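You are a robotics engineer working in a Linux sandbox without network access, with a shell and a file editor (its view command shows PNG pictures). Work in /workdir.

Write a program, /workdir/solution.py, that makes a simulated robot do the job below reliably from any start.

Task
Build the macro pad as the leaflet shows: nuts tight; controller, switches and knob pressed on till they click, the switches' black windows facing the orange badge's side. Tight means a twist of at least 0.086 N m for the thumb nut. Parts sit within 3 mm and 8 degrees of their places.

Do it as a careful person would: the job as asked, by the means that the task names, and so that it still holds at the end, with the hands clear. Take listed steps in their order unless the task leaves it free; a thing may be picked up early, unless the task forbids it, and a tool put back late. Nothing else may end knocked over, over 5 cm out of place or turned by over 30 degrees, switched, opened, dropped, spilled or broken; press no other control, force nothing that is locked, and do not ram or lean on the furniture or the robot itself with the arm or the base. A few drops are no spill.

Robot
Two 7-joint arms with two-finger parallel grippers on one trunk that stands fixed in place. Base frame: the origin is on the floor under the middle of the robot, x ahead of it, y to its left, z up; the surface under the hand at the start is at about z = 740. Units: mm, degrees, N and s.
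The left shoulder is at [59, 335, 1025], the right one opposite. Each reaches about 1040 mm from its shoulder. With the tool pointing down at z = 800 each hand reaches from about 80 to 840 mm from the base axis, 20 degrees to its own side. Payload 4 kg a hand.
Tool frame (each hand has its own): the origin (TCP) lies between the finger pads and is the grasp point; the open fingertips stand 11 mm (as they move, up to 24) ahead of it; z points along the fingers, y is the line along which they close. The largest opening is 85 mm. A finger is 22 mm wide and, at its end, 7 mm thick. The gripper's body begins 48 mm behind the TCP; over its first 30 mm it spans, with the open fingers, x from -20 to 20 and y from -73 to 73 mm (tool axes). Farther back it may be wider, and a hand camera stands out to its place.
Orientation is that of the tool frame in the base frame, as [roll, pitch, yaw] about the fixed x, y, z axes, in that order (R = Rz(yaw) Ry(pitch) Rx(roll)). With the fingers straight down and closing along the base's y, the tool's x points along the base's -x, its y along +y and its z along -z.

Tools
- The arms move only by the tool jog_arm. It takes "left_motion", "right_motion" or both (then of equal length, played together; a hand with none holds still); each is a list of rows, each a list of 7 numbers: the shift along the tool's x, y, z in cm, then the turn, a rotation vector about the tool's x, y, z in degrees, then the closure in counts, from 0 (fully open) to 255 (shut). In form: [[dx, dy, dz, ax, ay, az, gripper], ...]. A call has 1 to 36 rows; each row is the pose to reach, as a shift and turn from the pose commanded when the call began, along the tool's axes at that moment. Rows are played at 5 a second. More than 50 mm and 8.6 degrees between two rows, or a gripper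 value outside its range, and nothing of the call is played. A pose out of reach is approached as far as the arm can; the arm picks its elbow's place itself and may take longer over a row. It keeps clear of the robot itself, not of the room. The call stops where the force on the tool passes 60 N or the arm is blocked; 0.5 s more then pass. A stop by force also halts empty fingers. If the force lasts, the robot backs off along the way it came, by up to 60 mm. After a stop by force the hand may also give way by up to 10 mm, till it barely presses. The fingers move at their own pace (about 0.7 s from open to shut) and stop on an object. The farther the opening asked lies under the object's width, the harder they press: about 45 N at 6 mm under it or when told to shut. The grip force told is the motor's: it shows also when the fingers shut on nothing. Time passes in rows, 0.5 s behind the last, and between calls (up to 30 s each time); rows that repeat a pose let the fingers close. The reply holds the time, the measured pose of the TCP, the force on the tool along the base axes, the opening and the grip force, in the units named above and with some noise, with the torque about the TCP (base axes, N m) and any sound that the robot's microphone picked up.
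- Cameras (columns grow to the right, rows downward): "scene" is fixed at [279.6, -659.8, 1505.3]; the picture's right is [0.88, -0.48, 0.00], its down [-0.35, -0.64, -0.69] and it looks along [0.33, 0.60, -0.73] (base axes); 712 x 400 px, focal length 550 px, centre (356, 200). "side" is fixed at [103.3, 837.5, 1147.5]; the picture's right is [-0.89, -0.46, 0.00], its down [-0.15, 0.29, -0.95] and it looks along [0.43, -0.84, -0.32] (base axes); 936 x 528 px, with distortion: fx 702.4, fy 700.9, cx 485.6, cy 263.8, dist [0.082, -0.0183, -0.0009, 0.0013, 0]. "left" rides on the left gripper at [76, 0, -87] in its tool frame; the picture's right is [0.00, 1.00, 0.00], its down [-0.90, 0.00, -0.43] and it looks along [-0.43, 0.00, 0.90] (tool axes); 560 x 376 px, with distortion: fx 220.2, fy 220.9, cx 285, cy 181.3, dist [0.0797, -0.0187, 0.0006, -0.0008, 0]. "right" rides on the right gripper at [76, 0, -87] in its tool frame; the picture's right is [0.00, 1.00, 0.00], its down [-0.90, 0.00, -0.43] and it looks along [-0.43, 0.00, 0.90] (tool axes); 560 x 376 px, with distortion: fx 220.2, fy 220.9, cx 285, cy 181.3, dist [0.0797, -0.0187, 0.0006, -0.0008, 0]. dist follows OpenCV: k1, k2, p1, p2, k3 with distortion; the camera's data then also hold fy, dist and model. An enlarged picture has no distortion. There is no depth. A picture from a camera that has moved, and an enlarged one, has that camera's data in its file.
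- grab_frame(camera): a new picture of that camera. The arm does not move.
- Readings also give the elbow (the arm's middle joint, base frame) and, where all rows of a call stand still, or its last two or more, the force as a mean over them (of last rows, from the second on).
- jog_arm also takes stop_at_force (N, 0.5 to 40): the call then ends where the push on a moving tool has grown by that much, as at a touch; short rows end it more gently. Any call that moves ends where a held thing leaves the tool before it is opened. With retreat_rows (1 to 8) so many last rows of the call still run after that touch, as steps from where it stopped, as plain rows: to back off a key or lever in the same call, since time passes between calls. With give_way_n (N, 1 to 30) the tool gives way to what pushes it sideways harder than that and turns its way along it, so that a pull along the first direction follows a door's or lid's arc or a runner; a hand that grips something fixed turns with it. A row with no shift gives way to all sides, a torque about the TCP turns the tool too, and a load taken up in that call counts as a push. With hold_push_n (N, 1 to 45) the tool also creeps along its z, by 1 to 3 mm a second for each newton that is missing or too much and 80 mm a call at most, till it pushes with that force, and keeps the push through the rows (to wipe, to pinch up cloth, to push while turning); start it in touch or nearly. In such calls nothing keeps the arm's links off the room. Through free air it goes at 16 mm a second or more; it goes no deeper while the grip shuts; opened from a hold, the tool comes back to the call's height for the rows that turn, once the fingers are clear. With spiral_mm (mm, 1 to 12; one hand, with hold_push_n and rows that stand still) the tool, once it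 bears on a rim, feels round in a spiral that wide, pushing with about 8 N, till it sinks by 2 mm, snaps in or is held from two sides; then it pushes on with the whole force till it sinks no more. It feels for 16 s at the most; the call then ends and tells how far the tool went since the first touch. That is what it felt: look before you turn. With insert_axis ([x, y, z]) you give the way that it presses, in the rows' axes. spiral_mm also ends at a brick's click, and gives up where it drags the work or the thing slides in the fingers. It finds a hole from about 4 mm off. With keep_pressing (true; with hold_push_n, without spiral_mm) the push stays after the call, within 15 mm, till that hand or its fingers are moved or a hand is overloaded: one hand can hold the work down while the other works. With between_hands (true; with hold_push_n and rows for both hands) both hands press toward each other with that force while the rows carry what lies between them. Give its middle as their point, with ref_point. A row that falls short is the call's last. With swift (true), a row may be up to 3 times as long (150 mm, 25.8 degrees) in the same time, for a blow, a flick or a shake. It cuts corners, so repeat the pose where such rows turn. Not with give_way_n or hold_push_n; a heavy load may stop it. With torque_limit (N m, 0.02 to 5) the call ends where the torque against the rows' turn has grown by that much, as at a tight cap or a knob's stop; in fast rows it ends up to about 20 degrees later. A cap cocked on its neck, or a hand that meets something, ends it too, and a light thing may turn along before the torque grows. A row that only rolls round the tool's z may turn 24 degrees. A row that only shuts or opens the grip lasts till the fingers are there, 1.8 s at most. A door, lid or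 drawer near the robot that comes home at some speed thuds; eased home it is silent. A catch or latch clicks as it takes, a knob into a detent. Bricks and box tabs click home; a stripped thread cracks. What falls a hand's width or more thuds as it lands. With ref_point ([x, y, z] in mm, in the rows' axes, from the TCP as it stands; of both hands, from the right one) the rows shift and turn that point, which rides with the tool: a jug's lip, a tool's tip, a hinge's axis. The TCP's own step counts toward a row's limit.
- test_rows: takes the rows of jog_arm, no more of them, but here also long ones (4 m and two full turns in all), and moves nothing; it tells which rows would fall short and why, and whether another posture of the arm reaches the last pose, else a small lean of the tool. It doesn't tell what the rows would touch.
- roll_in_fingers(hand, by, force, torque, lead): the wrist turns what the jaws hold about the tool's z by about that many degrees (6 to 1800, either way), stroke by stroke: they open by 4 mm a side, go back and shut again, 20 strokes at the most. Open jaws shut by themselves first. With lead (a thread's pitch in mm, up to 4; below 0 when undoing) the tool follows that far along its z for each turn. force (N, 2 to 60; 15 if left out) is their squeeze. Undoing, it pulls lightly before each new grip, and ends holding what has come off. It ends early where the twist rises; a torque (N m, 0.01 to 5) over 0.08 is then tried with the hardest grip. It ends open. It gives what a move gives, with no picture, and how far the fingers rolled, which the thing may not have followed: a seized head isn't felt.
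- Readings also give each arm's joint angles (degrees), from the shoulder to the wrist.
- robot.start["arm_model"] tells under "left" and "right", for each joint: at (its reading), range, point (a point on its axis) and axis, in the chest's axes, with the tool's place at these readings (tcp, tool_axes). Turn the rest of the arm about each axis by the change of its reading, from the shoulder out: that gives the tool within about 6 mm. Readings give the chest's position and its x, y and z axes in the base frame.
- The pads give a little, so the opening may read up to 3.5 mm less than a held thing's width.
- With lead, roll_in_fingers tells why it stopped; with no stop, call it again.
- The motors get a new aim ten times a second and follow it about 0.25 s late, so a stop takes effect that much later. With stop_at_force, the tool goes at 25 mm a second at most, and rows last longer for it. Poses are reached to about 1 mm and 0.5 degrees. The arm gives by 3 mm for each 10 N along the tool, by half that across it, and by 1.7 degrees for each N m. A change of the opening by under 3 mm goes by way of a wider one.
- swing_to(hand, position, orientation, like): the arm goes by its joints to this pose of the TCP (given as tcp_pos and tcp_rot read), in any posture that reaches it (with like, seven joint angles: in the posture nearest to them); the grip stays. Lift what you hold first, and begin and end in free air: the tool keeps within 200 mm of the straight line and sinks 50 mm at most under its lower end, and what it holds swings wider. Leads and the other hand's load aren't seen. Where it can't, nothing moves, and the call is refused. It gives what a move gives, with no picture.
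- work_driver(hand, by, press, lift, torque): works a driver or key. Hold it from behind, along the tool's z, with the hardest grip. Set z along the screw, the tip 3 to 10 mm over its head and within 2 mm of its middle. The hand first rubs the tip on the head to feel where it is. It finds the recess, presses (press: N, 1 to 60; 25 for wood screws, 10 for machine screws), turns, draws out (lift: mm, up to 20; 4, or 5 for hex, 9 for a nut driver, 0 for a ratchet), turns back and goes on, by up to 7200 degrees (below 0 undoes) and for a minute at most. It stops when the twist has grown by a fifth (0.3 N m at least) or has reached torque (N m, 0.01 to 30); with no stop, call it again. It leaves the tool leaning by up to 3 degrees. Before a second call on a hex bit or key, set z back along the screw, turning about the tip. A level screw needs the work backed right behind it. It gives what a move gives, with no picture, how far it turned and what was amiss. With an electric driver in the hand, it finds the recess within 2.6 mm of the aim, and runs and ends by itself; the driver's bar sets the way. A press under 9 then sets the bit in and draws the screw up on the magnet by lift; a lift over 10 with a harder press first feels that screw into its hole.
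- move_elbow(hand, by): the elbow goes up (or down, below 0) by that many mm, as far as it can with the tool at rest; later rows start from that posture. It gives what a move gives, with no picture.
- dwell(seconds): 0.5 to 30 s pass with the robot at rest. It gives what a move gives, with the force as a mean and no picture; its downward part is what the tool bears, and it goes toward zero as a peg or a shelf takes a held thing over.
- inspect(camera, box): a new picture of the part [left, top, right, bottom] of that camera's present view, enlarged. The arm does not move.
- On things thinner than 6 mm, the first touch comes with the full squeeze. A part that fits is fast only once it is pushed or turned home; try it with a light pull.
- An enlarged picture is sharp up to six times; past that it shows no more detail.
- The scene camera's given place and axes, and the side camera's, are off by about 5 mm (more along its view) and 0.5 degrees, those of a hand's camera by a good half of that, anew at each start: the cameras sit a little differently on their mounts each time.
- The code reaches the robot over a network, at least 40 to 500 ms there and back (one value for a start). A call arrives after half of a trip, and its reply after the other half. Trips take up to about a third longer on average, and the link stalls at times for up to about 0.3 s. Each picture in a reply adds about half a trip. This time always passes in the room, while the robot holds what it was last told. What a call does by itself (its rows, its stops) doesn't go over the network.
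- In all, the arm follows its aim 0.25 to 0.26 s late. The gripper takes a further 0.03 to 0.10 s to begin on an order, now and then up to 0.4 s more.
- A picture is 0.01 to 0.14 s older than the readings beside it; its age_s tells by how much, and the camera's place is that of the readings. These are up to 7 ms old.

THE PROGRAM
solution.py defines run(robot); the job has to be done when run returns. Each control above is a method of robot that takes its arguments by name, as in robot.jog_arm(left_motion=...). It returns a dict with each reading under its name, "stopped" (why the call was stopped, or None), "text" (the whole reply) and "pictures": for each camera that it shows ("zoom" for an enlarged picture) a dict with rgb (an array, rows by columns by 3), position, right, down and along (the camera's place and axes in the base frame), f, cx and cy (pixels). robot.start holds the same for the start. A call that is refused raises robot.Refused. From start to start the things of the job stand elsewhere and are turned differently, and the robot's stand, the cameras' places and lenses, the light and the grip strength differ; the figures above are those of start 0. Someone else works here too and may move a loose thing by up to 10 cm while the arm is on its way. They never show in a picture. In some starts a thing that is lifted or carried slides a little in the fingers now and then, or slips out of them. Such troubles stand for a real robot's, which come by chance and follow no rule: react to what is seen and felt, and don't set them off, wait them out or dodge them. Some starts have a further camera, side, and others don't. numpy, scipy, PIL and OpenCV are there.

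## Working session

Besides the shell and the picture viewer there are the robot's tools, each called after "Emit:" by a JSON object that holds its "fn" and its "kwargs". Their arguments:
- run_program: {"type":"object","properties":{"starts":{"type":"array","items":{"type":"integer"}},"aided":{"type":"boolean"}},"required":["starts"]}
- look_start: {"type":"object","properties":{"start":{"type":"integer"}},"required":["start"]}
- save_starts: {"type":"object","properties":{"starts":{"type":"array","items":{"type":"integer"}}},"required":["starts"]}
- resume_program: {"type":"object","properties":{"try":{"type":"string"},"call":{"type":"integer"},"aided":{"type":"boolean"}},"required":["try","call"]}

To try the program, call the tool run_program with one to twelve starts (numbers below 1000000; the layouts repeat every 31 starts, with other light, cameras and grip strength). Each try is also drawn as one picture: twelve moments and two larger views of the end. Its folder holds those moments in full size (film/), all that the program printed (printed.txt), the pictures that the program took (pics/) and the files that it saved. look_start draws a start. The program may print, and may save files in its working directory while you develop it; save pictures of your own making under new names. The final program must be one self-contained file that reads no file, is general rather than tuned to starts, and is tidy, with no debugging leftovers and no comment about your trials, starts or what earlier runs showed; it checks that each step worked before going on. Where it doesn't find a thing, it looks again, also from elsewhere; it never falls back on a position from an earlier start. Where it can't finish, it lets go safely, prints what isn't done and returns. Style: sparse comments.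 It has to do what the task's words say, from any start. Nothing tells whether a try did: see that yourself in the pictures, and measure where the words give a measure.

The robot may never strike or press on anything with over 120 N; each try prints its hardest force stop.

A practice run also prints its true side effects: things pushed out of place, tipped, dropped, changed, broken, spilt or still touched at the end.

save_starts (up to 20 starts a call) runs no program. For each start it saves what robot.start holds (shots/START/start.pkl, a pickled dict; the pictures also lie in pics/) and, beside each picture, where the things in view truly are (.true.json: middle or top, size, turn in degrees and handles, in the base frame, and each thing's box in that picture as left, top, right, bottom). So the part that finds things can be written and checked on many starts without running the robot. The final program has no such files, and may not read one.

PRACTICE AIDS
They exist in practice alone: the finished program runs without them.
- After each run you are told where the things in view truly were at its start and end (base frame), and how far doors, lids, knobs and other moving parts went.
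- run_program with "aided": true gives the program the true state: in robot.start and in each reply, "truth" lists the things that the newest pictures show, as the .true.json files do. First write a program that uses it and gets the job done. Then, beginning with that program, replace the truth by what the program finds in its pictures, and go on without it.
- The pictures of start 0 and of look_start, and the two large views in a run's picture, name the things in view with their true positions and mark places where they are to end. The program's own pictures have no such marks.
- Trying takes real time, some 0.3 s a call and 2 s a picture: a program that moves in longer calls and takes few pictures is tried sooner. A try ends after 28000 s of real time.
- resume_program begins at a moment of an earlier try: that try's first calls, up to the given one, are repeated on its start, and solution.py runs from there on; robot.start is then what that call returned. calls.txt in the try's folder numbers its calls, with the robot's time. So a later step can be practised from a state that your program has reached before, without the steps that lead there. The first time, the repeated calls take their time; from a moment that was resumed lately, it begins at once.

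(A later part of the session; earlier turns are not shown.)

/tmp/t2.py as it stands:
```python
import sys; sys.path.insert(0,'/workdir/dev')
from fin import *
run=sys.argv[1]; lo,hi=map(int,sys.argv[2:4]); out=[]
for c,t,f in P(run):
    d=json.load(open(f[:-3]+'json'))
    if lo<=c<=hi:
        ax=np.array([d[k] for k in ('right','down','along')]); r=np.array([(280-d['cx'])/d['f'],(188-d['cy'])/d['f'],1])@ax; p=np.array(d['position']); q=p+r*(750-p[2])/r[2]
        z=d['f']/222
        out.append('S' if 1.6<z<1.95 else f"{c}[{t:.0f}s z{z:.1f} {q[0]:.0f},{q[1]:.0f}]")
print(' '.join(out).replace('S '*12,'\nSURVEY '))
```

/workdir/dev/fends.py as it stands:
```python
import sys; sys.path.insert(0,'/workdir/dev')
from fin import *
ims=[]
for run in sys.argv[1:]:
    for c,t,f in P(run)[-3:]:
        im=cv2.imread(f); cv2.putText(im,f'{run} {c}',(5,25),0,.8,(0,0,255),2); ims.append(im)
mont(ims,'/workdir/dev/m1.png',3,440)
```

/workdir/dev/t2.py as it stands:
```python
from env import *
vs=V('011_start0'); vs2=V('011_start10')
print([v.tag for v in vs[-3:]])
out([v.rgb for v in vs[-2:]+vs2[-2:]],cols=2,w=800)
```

Emit:
{"fn": "run_program", "kwargs": {"starts": [28,29,30,50]}}

```text
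start 28: the program ran to its end; ended at 1656 s after 802 calls; force stops 0; side effects: none; picture: runs/045_start28/film.png
truly, at the start (base frame, mm): steel base middle [517.0, 35.0, 754.0], turned -167.0 degrees; bottom frame middle [748.0, 223.0, 754.0], turned -83.0 degrees; pad circuit board middle [505.0, 249.0, 750.0], turned -92.0 degrees; spacer frame middle [580.0, 203.0, 754.0], turned -83.0 degrees; switch plate middle [833.0, 234.0, 753.0], turned -83.0 degrees; thumb nut middle [740.0, -280.0, 747.0], turned -8.0 degrees; thumb nut middle [717.0, -339.0, 749.0], turned -131.0 degrees; thumb nut middle [652.0, -128.0, 745.0], turned -178.0 degrees; thumb nut middle [675.0, -427.0, 745.0], turned -144.0 degrees; plug-in controller middle [658.0, -54.0, 746.0], turned -64.0 degrees; pad switch middle [344.0, -202.0, 747.0], turned -29.0 degrees; pad switch middle [410.0, -85.0, 747.0], turned 90.0 degrees; pad switch middle [463.0, -58.0, 747.0], turned -125.0 degrees; pad switch middle [650.0, -347.0, 751.0], turned 130.0 degrees; pad switch middle [382.0, -332.0, 747.0], turned -38.0 degrees; pad switch middle [390.0, -169.0, 747.0], turned -158.0 degrees
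truly, at the end (base frame, mm): steel base middle [518.0, 35.0, 754.0], turned -169.0 degrees; bottom frame middle [518.0, 35.0, 752.0], turned -169.0 degrees; pad circuit board middle [518.0, 35.0, 765.0], turned -169.0 degrees; spacer frame middle [518.0, 35.0, 758.0], turned -169.0 degrees; switch plate middle [518.0, 35.0, 761.0], turned -169.0 degrees; thumb nut middle [440.0, 5.0, 767.0], turned -126.0 degrees; thumb nut middle [434.0, 34.0, 767.0], turned -73.0 degrees; thumb nut middle [602.0, 32.0, 767.0], turned 108.0 degrees; thumb nut middle [595.0, 69.0, 767.0], turned 102.0 degrees; plug-in controller middle [579.0, 40.0, 767.0], turned -169.0 degrees; pad switch middle [501.0, 22.0, 761.0], turned -169.0 degrees; pad switch middle [538.0, 29.0, 761.0], turned -169.0 degrees; pad switch middle [557.0, 33.0, 761.0], turned -169.0 degrees; pad switch middle [497.0, 41.0, 761.0], turned -169.0 degrees; pad switch middle [482.0, 18.0, 761.0], turned -169.0 degrees; pad switch middle [553.0, 51.0, 761.0], turned -169.0 degrees
yellow switch 1: the fingers did not get the yellow switch
The macro pad is built.

start 29: the program ran to its end; ended at 2511 s after 1481 calls; force stops 0; side effects: none; picture: runs/045_start29/film.png
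truly, at the start (base frame, mm): steel base middle [522.0, 26.0, 754.0], turned -92.0 degrees; bottom frame middle [632.0, 290.0, 754.0], turned -80.0 degrees; pad circuit board middle [548.0, 276.0, 762.0], turned -80.0 degrees; spacer frame middle [464.0, 262.0, 754.0], turned -80.0 degrees; switch plate middle [715.0, 305.0, 753.0], turned -80.0 degrees; thumb nut middle [616.0, -17.0, 745.0], turned -144.0 degrees; thumb nut middle [404.0, -153.0, 745.0], turned 136.0 degrees; thumb nut middle [744.0, -281.0, 745.0], turned -10.0 degrees; thumb nut middle [717.0, -330.0, 745.0], turned 63.0 degrees; plug-in controller middle [713.0, -53.0, 746.0], turned -174.0 degrees; pad switch middle [584.0, -197.0, 748.0], turned 96.0 degrees; pad switch middle [395.0, 75.0, 747.0], turned -106.0 degrees; pad switch middle [423.0, 4.0, 747.0], turned -128.0 degrees; pad switch middle [458.0, -128.0, 747.0], turned 97.0 degrees; pad switch middle [701.0, -286.0, 751.0], turned 13.0 degrees; pad switch middle [686.0, -354.0, 747.0], turned 71.0 degrees
truly, at the end (base frame, mm): steel base middle [521.0, 25.0, 754.0], turned -92.0 degrees; bottom frame middle [522.0, 25.0, 752.0], turned -92.0 degrees; pad circuit board middle [521.0, 25.0, 765.0], turned -92.0 degrees; spacer frame middle [521.0, 25.0, 758.0], turned -92.0 degrees; switch plate middle [521.0, 25.0, 761.0], turned -92.0 degrees; thumb nut middle [376.0, 499.0, 745.0], turned -146.0 degrees; thumb nut middle [543.0, 106.0, 767.0], turned 80.0 degrees; thumb nut middle [505.0, 108.0, 767.0], turned -18.0 degrees; thumb nut middle [504.0, -56.0, 767.0], turned -6.0 degrees; plug-in controller middle [713.0, -53.0, 746.0], turned -174.0 degrees; pad switch middle [584.0, -197.0, 748.0], turned 96.0 degrees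; pad switch middle [395.0, 75.0, 747.0], turned -106.0 degrees; pad switch middle [423.0, 4.0, 747.0], turned -128.0 degrees; pad switch middle [458.0, -128.0, 747.0], turned 97.0 degrees; pad switch middle [701.0, -286.0, 751.0], turned 13.0 degrees; pad switch middle [686.0, -354.0, 747.0], turned 71.0 degrees
thumb nut 1: the thumb nut slipped out of the fingers
thumb nut 1: the thumb nut 1 did not come tight
thumb nut 2: the thumb nut slipped out of the fingers
thumb nut 4: no thumb nut is in sight
thumb nut 4: no thumb nut is in sight
thumb nut 4: no thumb nut is in sight
thumb nut 4: no thumb nut is in sight
thumb nut 4: no thumb nut is in sight
thumb nut 4: no thumb nut is in sight
thumb nut 4: no thumb nut is in sight
thumb nut 4: no thumb nut is in sight
thumb nut 4: no thumb nut is in sight
thumb nut 4: no thumb nut is in sight
thumb nut 4: no thumb nut is in sight
thumb nut 4: no thumb nut is in sight
Not done: thumb nut 4, controller, green switch 1, green switch 2, yellow switch 1, yellow switch 2, yellow switch 3, yellow switch 4, yellow switch 5, yellow switch 6, yellow switch 7, yellow switch 8, knob, final check

start 30: the program ran to its end; ended at 2288 s after 1055 calls; force stops 0; side effects: none; picture: runs/045_start30/film.png
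truly, at the start (base frame, mm): steel base middle [378.0, -23.0, 754.0], turned -179.0 degrees; bottom frame middle [708.0, 269.0, 754.0], turned -95.0 degrees; pad circuit board middle [675.0, 37.0, 750.0], turned 81.0 degrees; spacer frame middle [538.0, 285.0, 754.0], turned -95.0 degrees; switch plate middle [792.0, 261.0, 753.0], turned -95.0 degrees; thumb nut middle [412.0, -247.0, 745.0], turned -8.0 degrees; thumb nut middle [619.0, -96.0, 745.0], turned 69.0 degrees; thumb nut middle [511.0, -86.0, 745.0], turned 135.0 degrees; thumb nut middle [546.0, 108.0, 745.0], turned -26.0 degrees; plug-in controller middle [574.0, -50.0, 746.0], turned -165.0 degrees; pad switch middle [745.0, -359.0, 747.0], turned -168.0 degrees; pad switch middle [589.0, -316.0, 747.0], turned -139.0 degrees; pad switch middle [454.0, 45.0, 747.0], turned -101.0 degrees; pad switch middle [378.0, 56.0, 747.0], turned 160.0 degrees; pad switch middle [589.0, -254.0, 748.0], turned -161.0 degrees; pad switch middle [420.0, -199.0, 747.0], turned 11.0 degrees
truly, at the end (base frame, mm): steel base middle [454.0, 240.0, 754.0], turned 88.0 degrees; bottom frame middle [454.0, 240.0, 752.0], turned 88.0 degrees; pad circuit board middle [454.0, 240.0, 765.0], turned 88.0 degrees; spacer frame middle [453.0, 240.0, 758.0], turned 88.0 degrees; switch plate middle [454.0, 241.0, 761.0], turned 88.0 degrees; thumb nut middle [441.0, 323.0, 767.0], turned -29.0 degrees; thumb nut middle [470.0, 158.0, 767.0], turned -161.0 degrees; thumb nut middle [432.0, 159.0, 767.0], turned 158.0 degrees; thumb nut middle [471.0, 322.0, 767.0], turned -149.0 degrees; plug-in controller middle [445.0, 180.0, 767.0], turned 88.0 degrees; pad switch middle [464.0, 259.0, 761.0], turned 89.0 degrees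; pad switch middle [463.0, 221.0, 761.0], turned 89.0 degrees; pad switch middle [464.0, 278.0, 761.0], turned 88.0 degrees; pad switch middle [443.0, 203.0, 761.0], turned 88.0 degrees; pad switch middle [445.0, 279.0, 761.0], turned 88.0 degrees; pad switch middle [462.0, 202.0, 761.0], turned 88.0 degrees
thumb nut 4: the thumb nut 4 did not come tight
thumb nut 4: the pad is not where it was
thumb nut 4: the pad is not where it was
yellow switch 2: the yellow switch slipped out of the fingers
yellow switch 2: the fingers did not get the yellow switch
The macro pad is built.

start 50: the program ran to its end; ended at 1561 s after 879 calls; force stops 0; side effects: none; picture: runs/045_start50/film.png
truly, at the start (base frame, mm): steel base middle [678.0, -95.0, 754.0], turned -168.0 degrees; bottom frame middle [694.0, 244.0, 754.0], turned -86.0 degrees; pad circuit board middle [448.0, 151.0, 750.0], turned 109.0 degrees; spacer frame middle [524.0, 231.0, 754.0], turned -86.0 degrees; switch plate middle [779.0, 250.0, 753.0], turned -86.0 degrees; thumb nut middle [804.0, -322.0, 745.0], turned 65.0 degrees; thumb nut middle [812.0, -173.0, 745.0], turned -148.0 degrees; thumb nut middle [720.0, 8.0, 745.0], turned 25.0 degrees; thumb nut middle [632.0, -217.0, 745.0], turned -1.0 degrees; plug-in controller middle [675.0, 93.0, 746.0], turned 54.0 degrees; pad switch middle [557.0, 29.0, 747.0], turned -58.0 degrees; pad switch middle [606.0, -278.0, 755.0], turned 140.0 degrees; pad switch middle [724.0, -161.0, 748.0], turned -89.0 degrees; pad switch middle [564.0, -339.0, 755.0], turned 94.0 degrees; pad switch middle [437.0, -345.0, 747.0], turned 162.0 degrees; pad switch middle [526.0, -122.0, 747.0], turned -175.0 degrees
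truly, at the end (base frame, mm): steel base middle [405.0, -48.0, 754.0], turned 116.0 degrees; bottom frame middle [405.0, -49.0, 752.0], turned 116.0 degrees; pad circuit board middle [405.0, -49.0, 765.0], turned 116.0 degrees; spacer frame middle [405.0, -49.0, 758.0], turned 116.0 degrees; switch plate middle [405.0, -49.0, 761.0], turned 116.0 degrees; thumb nut middle [355.0, 19.0, 767.0], turned 121.0 degrees; thumb nut middle [458.0, -113.0, 767.0], turned 80.0 degrees; thumb nut middle [382.0, 32.0, 767.0], turned -14.0 degrees; thumb nut middle [424.0, -130.0, 767.0], turned -167.0 degrees; plug-in controller middle [425.0, -106.0, 767.0], turned 116.0 degrees; pad switch middle [404.0, -70.0, 761.0], turned 116.0 degrees; pad switch middle [413.0, -44.0, 761.0], turned 116.0 degrees; pad switch middle [388.0, -36.0, 761.0], turned 116.0 degrees; pad switch middle [421.0, -62.0, 761.0], turned 116.0 degrees; pad switch middle [430.0, -79.0, 761.0], turned 116.0 degrees; pad switch middle [379.0, -19.0, 761.0], turned 117.0 degrees
thumb nut 3: the thumb nut 3 did not come tight
thumb nut 4: the thumb nut 4 did not come tight
yellow switch 6: the yellow switch slipped out of the fingers
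The macro pad is built.
```

```bash
cd /workdir; python3 dev/fends.py 045_start28 045_start30 045_start50; python3 -c "
import cv2; i=cv2.imread('dev/m1.png'); cv2.imwrite('dev/m2.png',cv2.resize(i,None,fx=.75,fy=.75,interpolation=cv2.INTER_AREA))"; python3 /tmp/t2.py 045_start30 230 620 | sed 's/ [0-9]*\[[0-9]*s z3.6[^]]*\]//g'; echo; python3 /tmp/t2.py 045_start50 230 520 | sed 's/ [0-9]*\[[0-9]*s z3.6[^]]*\]//g'; grep -n WORKPLACE src/*.py; sed -n '/^class Sighting/,/^class Chart/p' src/d_chart.py
```

```text
253[546s z3.2 548,115] 261[561s z4.5 393,251] 262[562s z2.8 463,163] 293[694s z3.2 620,-101] 303[712s z4.5 542,-97] 304[713s z2.9 552,22] 334[850s z3.2 408,-247] 342[864s z4.5 424,34] 343[865s z2.8 441,145] 
SURVEY 391[1024s z2.3 470,148] 393[1027s z2.3 505,91] 395[1029s z2.3 539,32] 397[1033s z3.2 450,153] 407[1054s z4.5 372,242] 408[1054s z2.8 435,151] 
SURVEY 435[1095s z2.3 470,149] 437[1098s z2.3 505,90] 439[1100s z2.3 539,31] 441[1103s z2.6 500,118] 443[1106s z2.6 461,215] 445[1109s z2.3 455,230] 447[1112s z2.3 480,167] 449[1114s z2.3 506,104] 451[1118s z3.2 435,237] 461[1139s z4.5 340,314] 462[1140s z2.8 420,234] 
SURVEY 489[1182s z2.3 455,230] 491[1184s z2.3 480,167] 493[1187s z2.3 506,104] 495[1190s z2.6 460,192] 497[1193s z2.6 463,296] 499[1195s z2.3 463,313] 501[1198s z2.3 461,244] 503[1200s z2.3 459,177] 505[1204s z3.2 448,327] 525[1246s z3.2 566,-55] 533[1263s z4.5 556,182] 534[1264s z2.8 453,184] 550[1292s z3.2 427,-194] 558[1307s z4.5 401,300] 559[1308s z2.9 458,209] 567[1324s z3.2 593,-258] 582[1365s z3.2 540,16] 595[1391s z3.2 508,107] 603[1410s z4.5 410,164] 604[1410s z2.9 452,272] 615[1428s z3.2 379,49]

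235[335s z4.5 370,-223] 236[336s z2.8 423,-128] 267[456s z3.2 718,11] 280[474s z3.2 562,-30] 289[487s z4.5 342,150] 290[487s z2.8 378,38] 322[612s z3.2 807,-175] 334[634s z3.2 617,-104] 342[646s z4.5 405,-202] 343[646s z2.8 457,-110] 
SURVEY 383[725s z2.3 444,-105] 385[727s z2.3 412,-44] 387[728s z2.3 378,16] 389[731s z3.2 464,-113] 413[817s z3.2 798,-324] 426[841s z3.2 641,-118] 434[852s z4.5 335,-89] 435[852s z2.8 356,16] 
SURVEY 491[997s z2.3 441,-110] 493[998s z2.3 410,-49] 495[1000s z2.3 382,13] 497[1002s z3.2 359,18] 518[1041s z3.2 676,95]
src/f_hands.py:5:WORKPLACE = 490.0
src/g_job.py:745:        self.chart.sightings = [s for s in self.chart.sightings if beyond(self.pad, s.point) > 7 and abs(s.point[1]) < WORKPLACE]
class Sighting:
    """A small thing in a picture, with the odds of its being each kind of part."""

    def __init__(self, point, odds, quality, leeway=16):
        self.point, self.odds, self.quality, self.leeway = point, odds, quality, leeway


def ramp(value, low, high):
    return float(np.clip((value - low) / (high - low), 0, 1))


def bore_contrast(view, point):
    """How much the surroundings of the point look like an even bright ring round a dark hole."""
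    grid = level_grid(point, point[2], 0.6, 45)
    light, paint = view.sample(grid, light_map(view))[0], view.sample(grid, paint_map(view, "brass"))[0]
    r = np.linalg.norm(level_grid((0, 0), 0, 0.6, 25), axis=2)
    hole, ring = ((mask / mask.sum()).astype(np.float32) for mask in (r < 1.4, (r > 3.4) & (r < 6.6)))
    mean = cv2.filter2D(light, -1, ring)
    spread = np.sqrt(np.maximum(cv2.filter2D(light * light, -1, ring) - mean * mean, 0))
    contrast = (mean - cv2.filter2D(light, -1, hole)) / (spread + 0.04) * cv2.filter2D(paint, -1, ring)
    return float(contrast[12:-12, 12:-12].max())


def spot_things(view, table):
    scale = pixels_per_mm(view)
    masks = {colour: paint_map(view, colour) > 0.5 for colour in ("brass", "green", "red")}
    masks["yellow"] = masks["brass"] & (paint_map(view, "lemon") > 0.5)
    masks["dark"] = dark_mask(view)
    r = np.linalg.norm(level_grid((0, 0), 0, 0.8, 55), axis=2)
    found = []
    for colour in ("brass", "green", "red", "dark"):
        gap, thin = (int(mm * scale + 0.5) for mm in ((5.0, 4.5) if colour == "dark" else (1.0, 2.3)))
        label, parts = components(grow(shrink(grow(masks[colour], gap), gap + thin), thin))
        for k, (left, top, wide, high, count), middle in parts:
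            point = view.on_level(middle, table + 10)
            pixel = (point - view.pos) @ view.axes[2] / view.f[0]
            margin = view.margin(np.array([[left, top], [left + wide, top + high]])).min()
            if not 30 < count * pixel ** 2 < 1100 or max(wide, high) * pixel > 52 or margin < 3:
                continue
            if not unblocked(view, point + drum((7, 0), sides=6)).all():
                continue
            grid = level_grid(point, point[2], 0.8, 55)
            seen = {name: view.sample(grid, mask.astype(np.uint8))[0] for name, mask in masks.items()}
            area = {name: mask[r < 13].sum() * 0.64 for name, mask in seen.items()}
            alone = {name: 1 - 0.9 * ramp(mask[(r > 16) & (r < 21)].mean(), 0.03, 0.3) for name, mask in seen.items()}
            short, long = sorted(np.multiply(cv2.minAreaRect(np.argwhere(label == k))[1], pixel))
            odds = {}
            if colour == "brass":
                bored = ramp(bore_contrast(view, point), 2.5, 6)
                odds[NUT] = (0.15 * ramp(area["brass"], 60, 140) + 0.85 * bored) * alone["brass"]
            if colour == "red":
                odds[KNOB] = ramp(area["red"], 30, 220) * alone["red"]
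            if colour == "dark":
                painted = ramp(area["yellow"] + area["green"], 40, 90)
                odds[CONTROLLER] = 0.1 + 0.9 * ramp(long, 22, 30) * ramp(short, 11, 15) * (1 - painted)
            for shape in (YELLOW, GREEN):
                housing = ramp(area["dark"], 20, 160) * (colour == "dark" or area[shape.colour] > 5)
                fill = 0.75 * ramp(area[shape.colour], 5, 130) + 0.25 * housing
                odds[shape] = fill * alone[shape.colour] * (1 - 0.8 * max(odds.get(NUT, 0), odds.get(CONTROLLER, 0)))
            slant = norm((point - view.pos)[:2]) / (view.pos[2] - table)
            twin = next((s for s in found if norm(point - s.point) < 11), None)
            if twin:
                twin.odds = {**odds, **twin.odds}
            else:
                found.append(Sighting(point, odds, min(view.margin(middle) * pixel, 22) / 20 - slant))
    return found


def compare_with_built(view, pad, mounted):
    """Two masks: where the picture's colours differ from what has been built so far, and where it shows mounted parts."""
    colours = ("", "any", "blue", "brass", "green", "red", "shiny")
    label = np.zeros(view.rgb.shape[:2], np.uint8)

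    def draw(points, colour):
        outline = cv2.convexHull((view.project(pad(points)) * 16).astype(np.int32))
        cv2.fillConvexPoly(label, outline, colours.index(colour), shift=4)

    draw(box(HALF_LENGTH + 1, HALF_WIDTH + 1, (0, DECK)), "any")
    draw(tapered((HALF_LENGTH - 0.5, HALF_WIDTH - 0.5, DECK), cut=4), "blue")
    for x, y, w, h in WINDOWS + [(x, y, 14.4, 14.4) for x, y in KEYS]:
        draw(box(w / 2, h / 2, (DECK, DECK + 3.6 * (h > 30))) + (x, y, 0), "any")
    for points in [drum((2.6, DECK), (2.2, STUD_TOP), at=stud) for stud in STUDS] + [drum((3.6, DECK), (3.6, 35), at=(61, 0))]:
        draw(points, "any")
    for slot in sorted(mounted, key=lambda slot: -norm(pad(slot.pose.p) - view.pos)):
        paint = {"yellow": "brass"}.get(slot.shape.colour, slot.shape.colour)
        for solid in sorted(slot.shape.solids, key=lambda solid: solid.corners[:, 2].mean()):
            corners = slot.pose(solid.corners)
            if corners[:, 2].max() > DECK:
                shades = {PAINT: "shiny" if slot.shape is NUT else paint, FACE: paint, PIT: "shiny"}
                draw(corners.clip((-np.inf, -np.inf, DECK)), shades.get(solid.shade, ""))
    wrong = np.zeros(label.shape, bool)
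    for k, colour in list(enumerate(colours))[2:6]:
        wrong |= (label == k) & (paint_map(view, colour) < 0.3)
    for k, colour in ((3, "yellow"), (4, "green"), (5, "red")):
        wrong |= (label != k) & (paint_map(view, colour) > 0.6) & ((label != 1) | (colour != "green"))
    scale = view.f[0] / norm(view.pos - pad.p)
    wrong = grow(shrink(grow(wrong & (label != 6), int(0.3 * scale)), int(1.3 * scale)), int(scale))
    return wrong, grow(label > 2, int(0.7 * scale)) & ~grow(wrong, int(2 * scale))


def spot_strays(view, pad, mounted):
    """Points on and beside the pad where something lies that does not belong there."""
    scale = view.f[0] / norm(view.pos - pad.p)
    wrong = compare_with_built(view, pad, mounted)[0]
    label, parts = components(grow(wrong, int(3 * scale)))
    points = []
    for k, _, middle in parts:
        point = view.on_level(middle, pad.p[2] + DECK + 6)
        if beyond(pad, point) > 2:
            point = view.on_level(middle, pad.p[2] + 10)
        area = (wrong & (label == k)).sum() / scale ** 2
        if area > 25 and beyond(pad, point) < 16 and unblocked(view, point[None]).all():
            points.append((area, point))
    return points


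def ring_contrast(view, middle):
    """How clearly the picture shows a gold ring of the circuit board at about this point."""
    circles = np.vstack([np.zeros(3), drum((1.3, 0), sides=12), drum((2.3, 0), sides=12)])
    rgb, inside = view.sample(level_grid(middle, middle[2], 0.3, 7).reshape(-1, 1, 3) + circles)
    hole, gold, board = np.split(np.log(rgb[..., 0] + 12.0), (1, 13), axis=1)
    contrast = np.percentile(gold, 25, axis=1) - np.maximum(hole[:, 0], np.median(board, axis=1))
    return contrast.max() if inside.min() > 0 else 0.0


def covered(views, pad, slot):
    """Whether something hides the circuit board at the place for a switch or for the controller."""
    at = pad @ slot.pose
    if slot.shape is CONTROLLER:
        view = min(views, key=lambda view: norm(view.pos - at.p))
        rgb = view.sample(at(level_grid((0, -1), 0, 1, 3, 21)))[0]
        return np.median(np.log(rgb + 12.0) @ vec(-0.5, 1, -0.5)) < 0.12
    return slot.shape in (GREEN, YELLOW) and all(ring_contrast(view, pin) < 0.3 for view in views for pin in at(PIN_HOLES))


class Chart:
```

View /workdir/dev/m2.png

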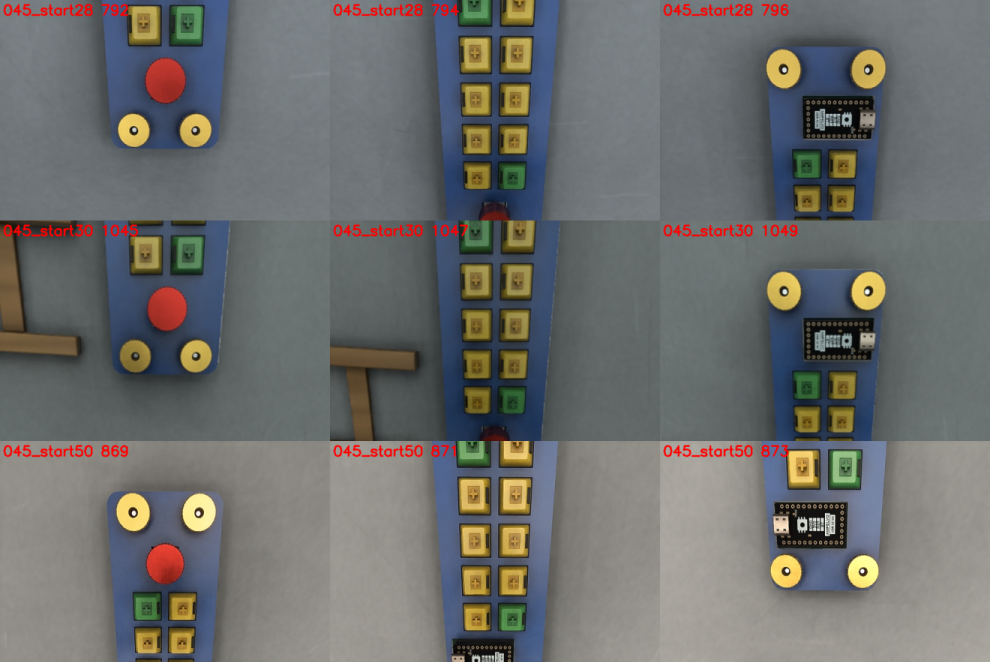

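View /workdir/runs/045_start29/film.png

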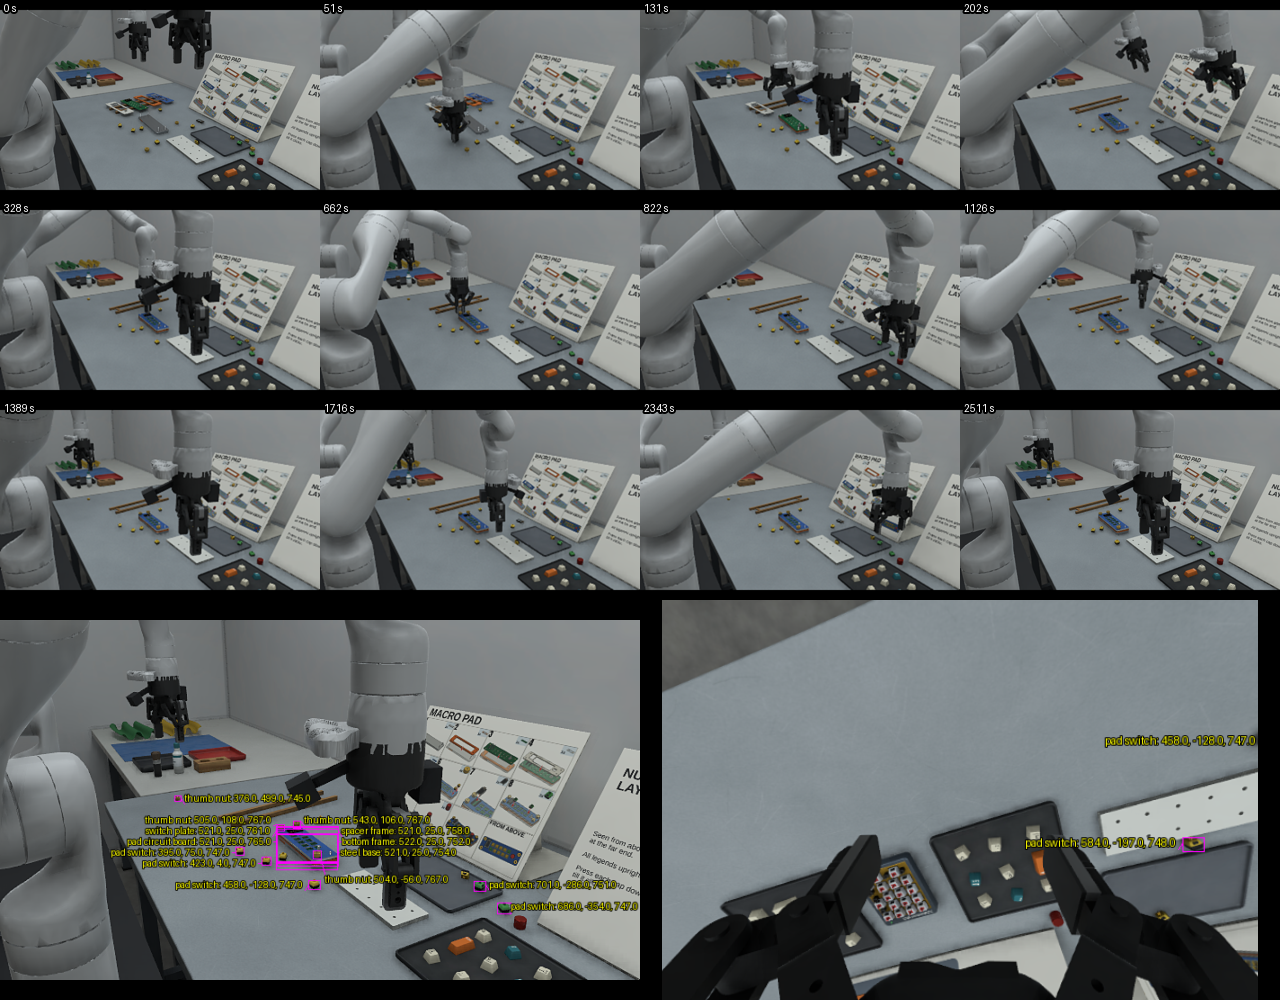

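```bash
cd /workdir && grep -n "WORKPLACE\|SURVEY_SHIFTS" src/*.py && sed -n 1,140p src/f_hands.py
```

```text
src/f_hands.py:5:WORKPLACE = 490.0
src/f_hands.py:6:SURVEY_SHIFTS = [(0, 0), (0, 0), (25, 20), (-20, 10), (40, 35)]
src/f_hands.py:114:        dx, dy = SURVEY_SHIFTS[self.surveys % len(SURVEY_SHIFTS)]
src/g_job.py:745:        self.chart.sightings = [s for s in self.chart.sightings if beyond(self.pad, s.point) > 7 and abs(s.point[1]) < WORKPLACE]


# ---------------------------------------------------------------- moving about the table

WORKPLACE = 490.0
SURVEY_SHIFTS = [(0, 0), (0, 0), (25, 20), (-20, 10), (40, 35)]


class Hands:
    """Both arms over the table: only one is out at a time."""

    def __init__(self, robot):
        self.link = Link(robot)
        self.arms = [Arm(self.link, "left"), Arm(self.link, "right")]
        self.table = 740.0
        self.out = set(self.arms)
        self.chart = self.pad = None
        self.missed = []
        self.surveys = 0

    def other(self, arm):
        return self.arms[arm is self.arms[0]]

    def park(self, arm):
        """Takes the hand to its resting place, and the joints back to their usual posture."""
        home = Pose(arm.shoulder + vec(300, 110 * arm.side, 0), tool_down(20 * arm.side)).at_height(self.table + 190)
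        if not arm.tangled():
            self.go(arm, home)
        if arm.tangled():
            for _ in range(math.ceil((home.p[2] - arm.pose.p[2]) / 45)):
                arm.play([arm.aim.raised(45)])
            arm.swing_to(home)
        self.out.discard(arm)

    def clear_of_cards(self, arm, pose, opening, margin=8):
        points = [finger_points(opening)[:30], body_points(opening)] + ([arm.held(arm.load.corners)] if arm.load else [])
        points = pose(np.vstack(points))
        heights = np.maximum(points[:, 2] - self.table, 0)
        return self.chart is None or bool((self.chart.card_height(points, margin) < heights).all())

    def allows(self, arm, pose, opening=85.0, margin=8):
        if not (arm.reaches(pose) and arm.reaches(self.over(pose))):
            return False
        body = pose(body_points(opening))
        least = 18 if self.pad is None else np.where(beyond(self.pad, body) < 20, 38, 18)
        return bool((body[:, 2] > self.table + least).all()) and self.clear_of_cards(arm, pose, opening, margin)

    def over(self, pose):
        return pose.at_height(max(pose.p[2], self.table + 88))

    @staticmethod
    def effort(arm, pose, start=None):
        """About how many seconds the way there takes."""
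        start = start or arm.aim
        return max(norm(pose.p - start.p) / 45, abs(arm.twist(pose) - arm.twist(start)) / 8) / 5

    def go(self, arm, goal, grip=None, rest=0):
        """Goes up, across and down; round the cards where they are in the way."""
        way = [goal]
        if norm((goal.p - arm.aim.p)[:2]) > 8 or norm(rotvec(goal.R @ arm.aim.R.T)) > 10:
            begin, end = self.over(arm.aim), self.over(goal)
            way = [begin, end, goal]
            if not all(self.clear_of_cards(arm, q, arm.grip) for q in arm.path(begin, end)[:-1]):
                way[1:1] = [q.moved(EX * min(0, 620 - q.p[0])) for q in (begin, end)]
            way = [q for q, before in zip(way, [arm.aim] + way) if norm(q.p - before.p) > 1.5 or norm(q.R - before.R) > 0.02]
        arm.move(*way[:-1], goal, grip=grip, rest=rest)

    def travel(self, arm, goal, grip=None, rest=0):
        for other in self.arms:
            if arm.tangled() if other is arm else other in self.out:
                self.park(other)
        self.out = {arm}
        self.go(arm, goal, grip, rest)

    def cheapest(self, arm, options, opening=85.0):
        """The allowed pose with the least cost among (cost, pose) pairs, or None."""
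        return next((pose for _, pose in sorted(options, key=lambda option: option[0]) if self.allows(arm, pose, opening)), None)

    def peek(self, arm, point, zoom, unlike=None, turned=0):
        """A close picture of the point: from above, or else from another angle than a given picture."""
        options = []
        for by, lean, x in product(range(0, 360, 20), (0, 10, 20, 32), (76, 50, 25, 0, -25)):
            R = tool_down(split_tool(arm.aim.R)[0] + by, lean)
            pose = Pose(point - R @ vec(x, 0, 78 + lean), R)
            sight = point - pose(CAM_AT)
            miss = angle(sight, -EZ)
            if unlike:
                miss = abs(angle(sight, point - unlike.pos) - 32) + max(miss - 42, 0)
            options.append((miss / 6 + abs(wrap(by - turned)) / 40 + lean / 20, pose))
        pose = self.cheapest(arm, options)
        if pose is None:
            raise Setback(f"the {arm.name} camera cannot get a view of {point.round()}")
        self.travel(arm, pose, 85, rest=2)
        return arm.look(point, zoom)

    def works_at(self, arm, point):
        """Whether the hand can stand upright at this point, with its wrist free to turn."""
        tool = Pose(point, tool_down(bearing(point - arm.shoulder) + arm.side * 150)).at_height(self.table + 30)
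        return arm.reaches(tool, 5) and arm.reaches(self.over(tool))

    def handiest(self, *points):
        """The arm that gets to these points most easily."""
        def strain(arm):
            far = max(norm((point - arm.shoulder)[:2]) for point in points)
            awkward = sum(not self.works_at(arm, point) for point in points)
            return max(far, 640, 4 * far - 2100) + 100 * awkward - 25 * (self.out == {arm}) - 0.05 * arm.side * points[0][1]
        return min(self.arms, key=strain)

    def survey(self):
        """Both hands sweep the table with their cameras, from somewhat other places each time."""
        for arm in sorted(self.arms, key=lambda arm: arm not in self.out):
            self.park(arm)
        self.out = set(self.arms)
        dx, dy = SURVEY_SHIFTS[self.surveys % len(SURVEY_SHIFTS)]
        self.surveys += 1
        rows, outer, inner, views = ((400 - dx, 0), (590 - dx, 0), (715 - dx / 2, 18)), 340 - dy, 110 + dy, []
        for (x, lean), ys in [(row, (outer, -inner)) for row in rows] + [(row, (inner, -outer)) for row in rows[::-1]]:
            goals = [Pose((x, y, self.table + 210), tool_down(0, lean)) for y in ys]
            paths = [arm.path(arm.aim, goal) for arm, goal in zip(self.arms, goals)]
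            n = max(map(len, paths)) + 2
            reply = self.link.do("jog_arm", **{f"{arm.name}_motion": arm.rows((path + path[-1:] * n)[:n], [85] * n)
                                               for arm, path in zip(self.arms, paths)})
            for arm, goal in zip(self.arms, goals):
                arm.aim, arm.grip = goal, 85.0
                if reply["stopped"] or "short by" in reply["text"]:
                    arm.resync()
                views.append(arm.look(None, 1.77))
        for arm in self.arms if self.chart is None else ():
            own = [view for view in views if view.hand == arm.name]
            arm.white = white_gains(own)
            for view in own:
                view.balance(arm.white)
        self.chart = Chart(self.table, views)

    def bare_spot(self, near, room, arms, avoid=(), span=np.zeros(3)):
        """The spot nearest to a point with that much bare table round it (and round a line of that half span), and its cost."""
        grid = self.chart.grid[::3, ::3]
        lack = 0
        for points in (grid + span * t for t in ((-1, -0.5, 0, 0.5, 1) if span.any() else (0,))):
            lack += np.maximum(room - self.chart.room[self.chart.cell(points)], 0) + np.maximum(370 - points[..., 0], 0)
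```

```bash
cd /workdir && sed -n 690,860p src/g_job.py
```

```text
        avoid = [(s.point, 48) for s in self.chart.sightings] + [(self.pad((x, 0, 0)), 100) for x in (-60, 0, 60)]
        costs, options, tool = release_costs(shape, held), [], None
        for near in [(arm.aim.p + self.pad.p) / 2] + [vec(x, y * arm.side, 0) for x, y in ((580, 60), (520, 220), (480, -60))]:
            spot, crowd = self.bare_spot(near, 45, arms, avoid)
            for yaw, (lean, cost) in product(range(0, 360, 15), zip(LEANS, costs)):
                R = tool_down(yaw, lean)
                way = Pose(spot - R @ held(shape.middle), R)
                way = way.raised(self.table - (way @ held)(shape.corners)[:, 2].min())
                options.append((self.effort(arm, way) + self.awkwardness(arm, shape, way @ held) + cost + crowd / 100, way))
            tool = self.cheapest(arm, options, arm.opening + SPARE_OPENING)
            if any(way is tool and cost < costs.min() + 16 for cost, way in options):
                break
        if tool is None:
            raise Setback(f"there is no room for the {shape.name}")
        self.set_down(arm, tool, 16)
        self.laid = self.laid[-7:] + [tool @ held]
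        self.chart.sightings.append(Sighting(vec(*(tool @ held)(shape.middle)[:2], self.table + 10), {shape: 2.0}, 0, 35))

    def fit_part(self, slot):
        if self.due():
            self.square_stack()
        self.wanted = shape = slot.shape
        for _ in range(7):
            arm, pose, above = self.find_part(slot)
            if self.finish_in_place(arm, slot, pose):
                self.mounted.append(slot)
                return
            clutter = Clutter([above], pose(shape.corners), self.table, 45)
            clutter.add_pad(self.pad, DECK)
            floor = max(pose(shape.corners)[:, 2].min(), self.table + DECK * bool(beyond(self.pad, pose(shape.middle)) < 0))
            place = (self.pad @ slot.pose).p

            def onward(grip):
                held = grip.tool.inv() @ pose
                R = self.mounting_turn(arm, slot, held)
                tool = Pose(place - R @ held.p, R)
                possible = arm.reaches(tool, 3) and arm.reaches(self.over(tool)) and self.stage(arm, R, place)
                return self.effort(arm, tool, grip.tool) if possible else math.inf

            kinds = (0, final_grips), (25, moving_grips), (90, rough_grips)
            grip = self.choose(arm, [(least, kind(shape, pose, floor)) for least, kind in kinds], clutter, onward)
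            self.take(arm, shape, pose, grip)
            if grip.final and self.mount(arm, slot):
                self.mounted.append(slot)
                return
            self.put_part_aside(arm, {arm, self.handiest(place)})
        raise Setback(f"the {slot.name} did not go into its place")

    def take_stock(self):
        """Surveys the table and the pad afresh."""
        self.survey()
        self.loose = {}
        if self.pad is None:
            return
        views = self.find_pad()
        self.chart.sightings = [s for s in self.chart.sightings if beyond(self.pad, s.point) > 7 and abs(s.point[1]) < WORKPLACE]
        if self.wanted:
            self.chart_strays(views)
            for seen in self.chart.sightings:
                seen.odds[self.wanted] = max(seen.odds.get(self.wanted, 0), 0.04)

    def chart_strays(self, views):
        """Enters whatever lies on the pad or close beside it, as it may be the wanted part."""
        filled = [self.pad @ slot.pose for slot in SLOTS if slot not in self.mounted and covered(views, self.pad, slot)]
        strays = sorted((stray for view in views for stray in spot_strays(view, self.pad, self.mounted)), key=lambda s: -s[0])
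        close = [Sighting(point, {self.wanted: area / 60}, 0, 0) for area, point in strays if beyond(self.pad, point) < 4]
        close += [Sighting(place.p + EZ * 5, {self.wanted: 2.0}, 0, 0) for place in filled]
        close.sort(key=lambda seen: -seen.odds[self.wanted])
        close += [seen for view in views for seen in spot_things(view, self.table) if 4 < beyond(self.pad, seen.point) < 20]
        close = [seen for k, seen in enumerate(close) if all(norm((seen.point - other.point)[:2]) > 11 for other in close[:k])]
        for seen in close:
            note("stray", self.pad.inv()(seen.point), {shape.name: round(odds, 2) for shape, odds in seen.odds.items()})
            self.chart.forget(seen.point)
        self.chart.sightings += close

    def check_work(self):
        """Looks the pad over and presses on any part that looks wrong, or on all if clicks are missing."""
        views = self.find_pad()
        wrong = [self.pad.inv()(point) for view in views for _, point in spot_strays(view, self.pad, self.mounted)]
        note("check", wrong, "clicks", self.link.clicks)
        snapped = [slot for slot in SLOTS if slot.shape is not NUT]
        for slot in snapped:
            if slot not in self.mounted:
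                self.fit_part(slot)
            elif self.link.clicks < len(snapped) or any(norm((point - slot.pose.p)[:2]) < 8 for point in wrong):
                if not self.press_home(self.handiest(self.pad.p), slot):
                    self.mounted.remove(slot)
                    self.wanted = slot.shape
                    raise Setback(f"the {slot.name} is not home")

    def free_hands(self):
        """Puts down whatever is held: in a good place if it can, or else where the hand is."""
        for arm in self.arms:
            arm.resync()
            if arm.load and arm.holds():
                try:
                    self.put_part_aside(arm, [arm]) if arm.load in SHAPES else self.put_sheet_aside(arm)
                except Setback:
                    if arm.holds():
                        arm.feel(arm.aim.at_height(self.table), 2.5, 4.5)
                        self.let_go(arm)
            arm.load = None

    def steps(self):
        yield "survey of the table", self.survey
        for arm in self.arms:
            yield f"calibration of the {arm.name} camera", partial(self.calibrate, arm)
        yield BASE.name, self.place_base
        for sheet in PLATES:
            yield sheet.name, partial(self.stack_up_to, sheet)
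        yield "squaring of the stack", self.square_stack
        yield "survey of the small parts", self.take_stock
        for slot in SLOTS:
            yield slot.name, partial(self.fit_part, slot)
        yield "final check", self.check_work

    def persist(self, name, step):
        for attempt in range(12):
            try:
                if attempt:
                    self.free_hands()
                    self.take_stock()
                step()
                return True
            except Exception as trouble:
                print(f"{name}: {trouble}")
                note("TROUBLE", trouble_text(trouble))
        return False

    def build(self):
        """Does the steps in their order and returns the names of those that are not done."""
        steps = list(self.steps())
        for k, (name, step) in enumerate(steps):
            note("STEP", k, name, checkpoint(self, k))
            if not self.persist(name, step):
                return [name for name, _ in steps[k:]]
        return []

    def finish(self):
        for action in (self.free_hands, *(partial(self.park, arm) for arm in self.arms)):
            for _ in range(3):
                try:
                    action()
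                    break
                except Setback as trouble:
                    print(f"While clearing the hands: {trouble}")


def run(robot):
    builder = Builder(robot)
    left = builder.build()
    builder.finish()
    print("Not done: " + ", ".join(left) if left else "The macro pad is built.")
```

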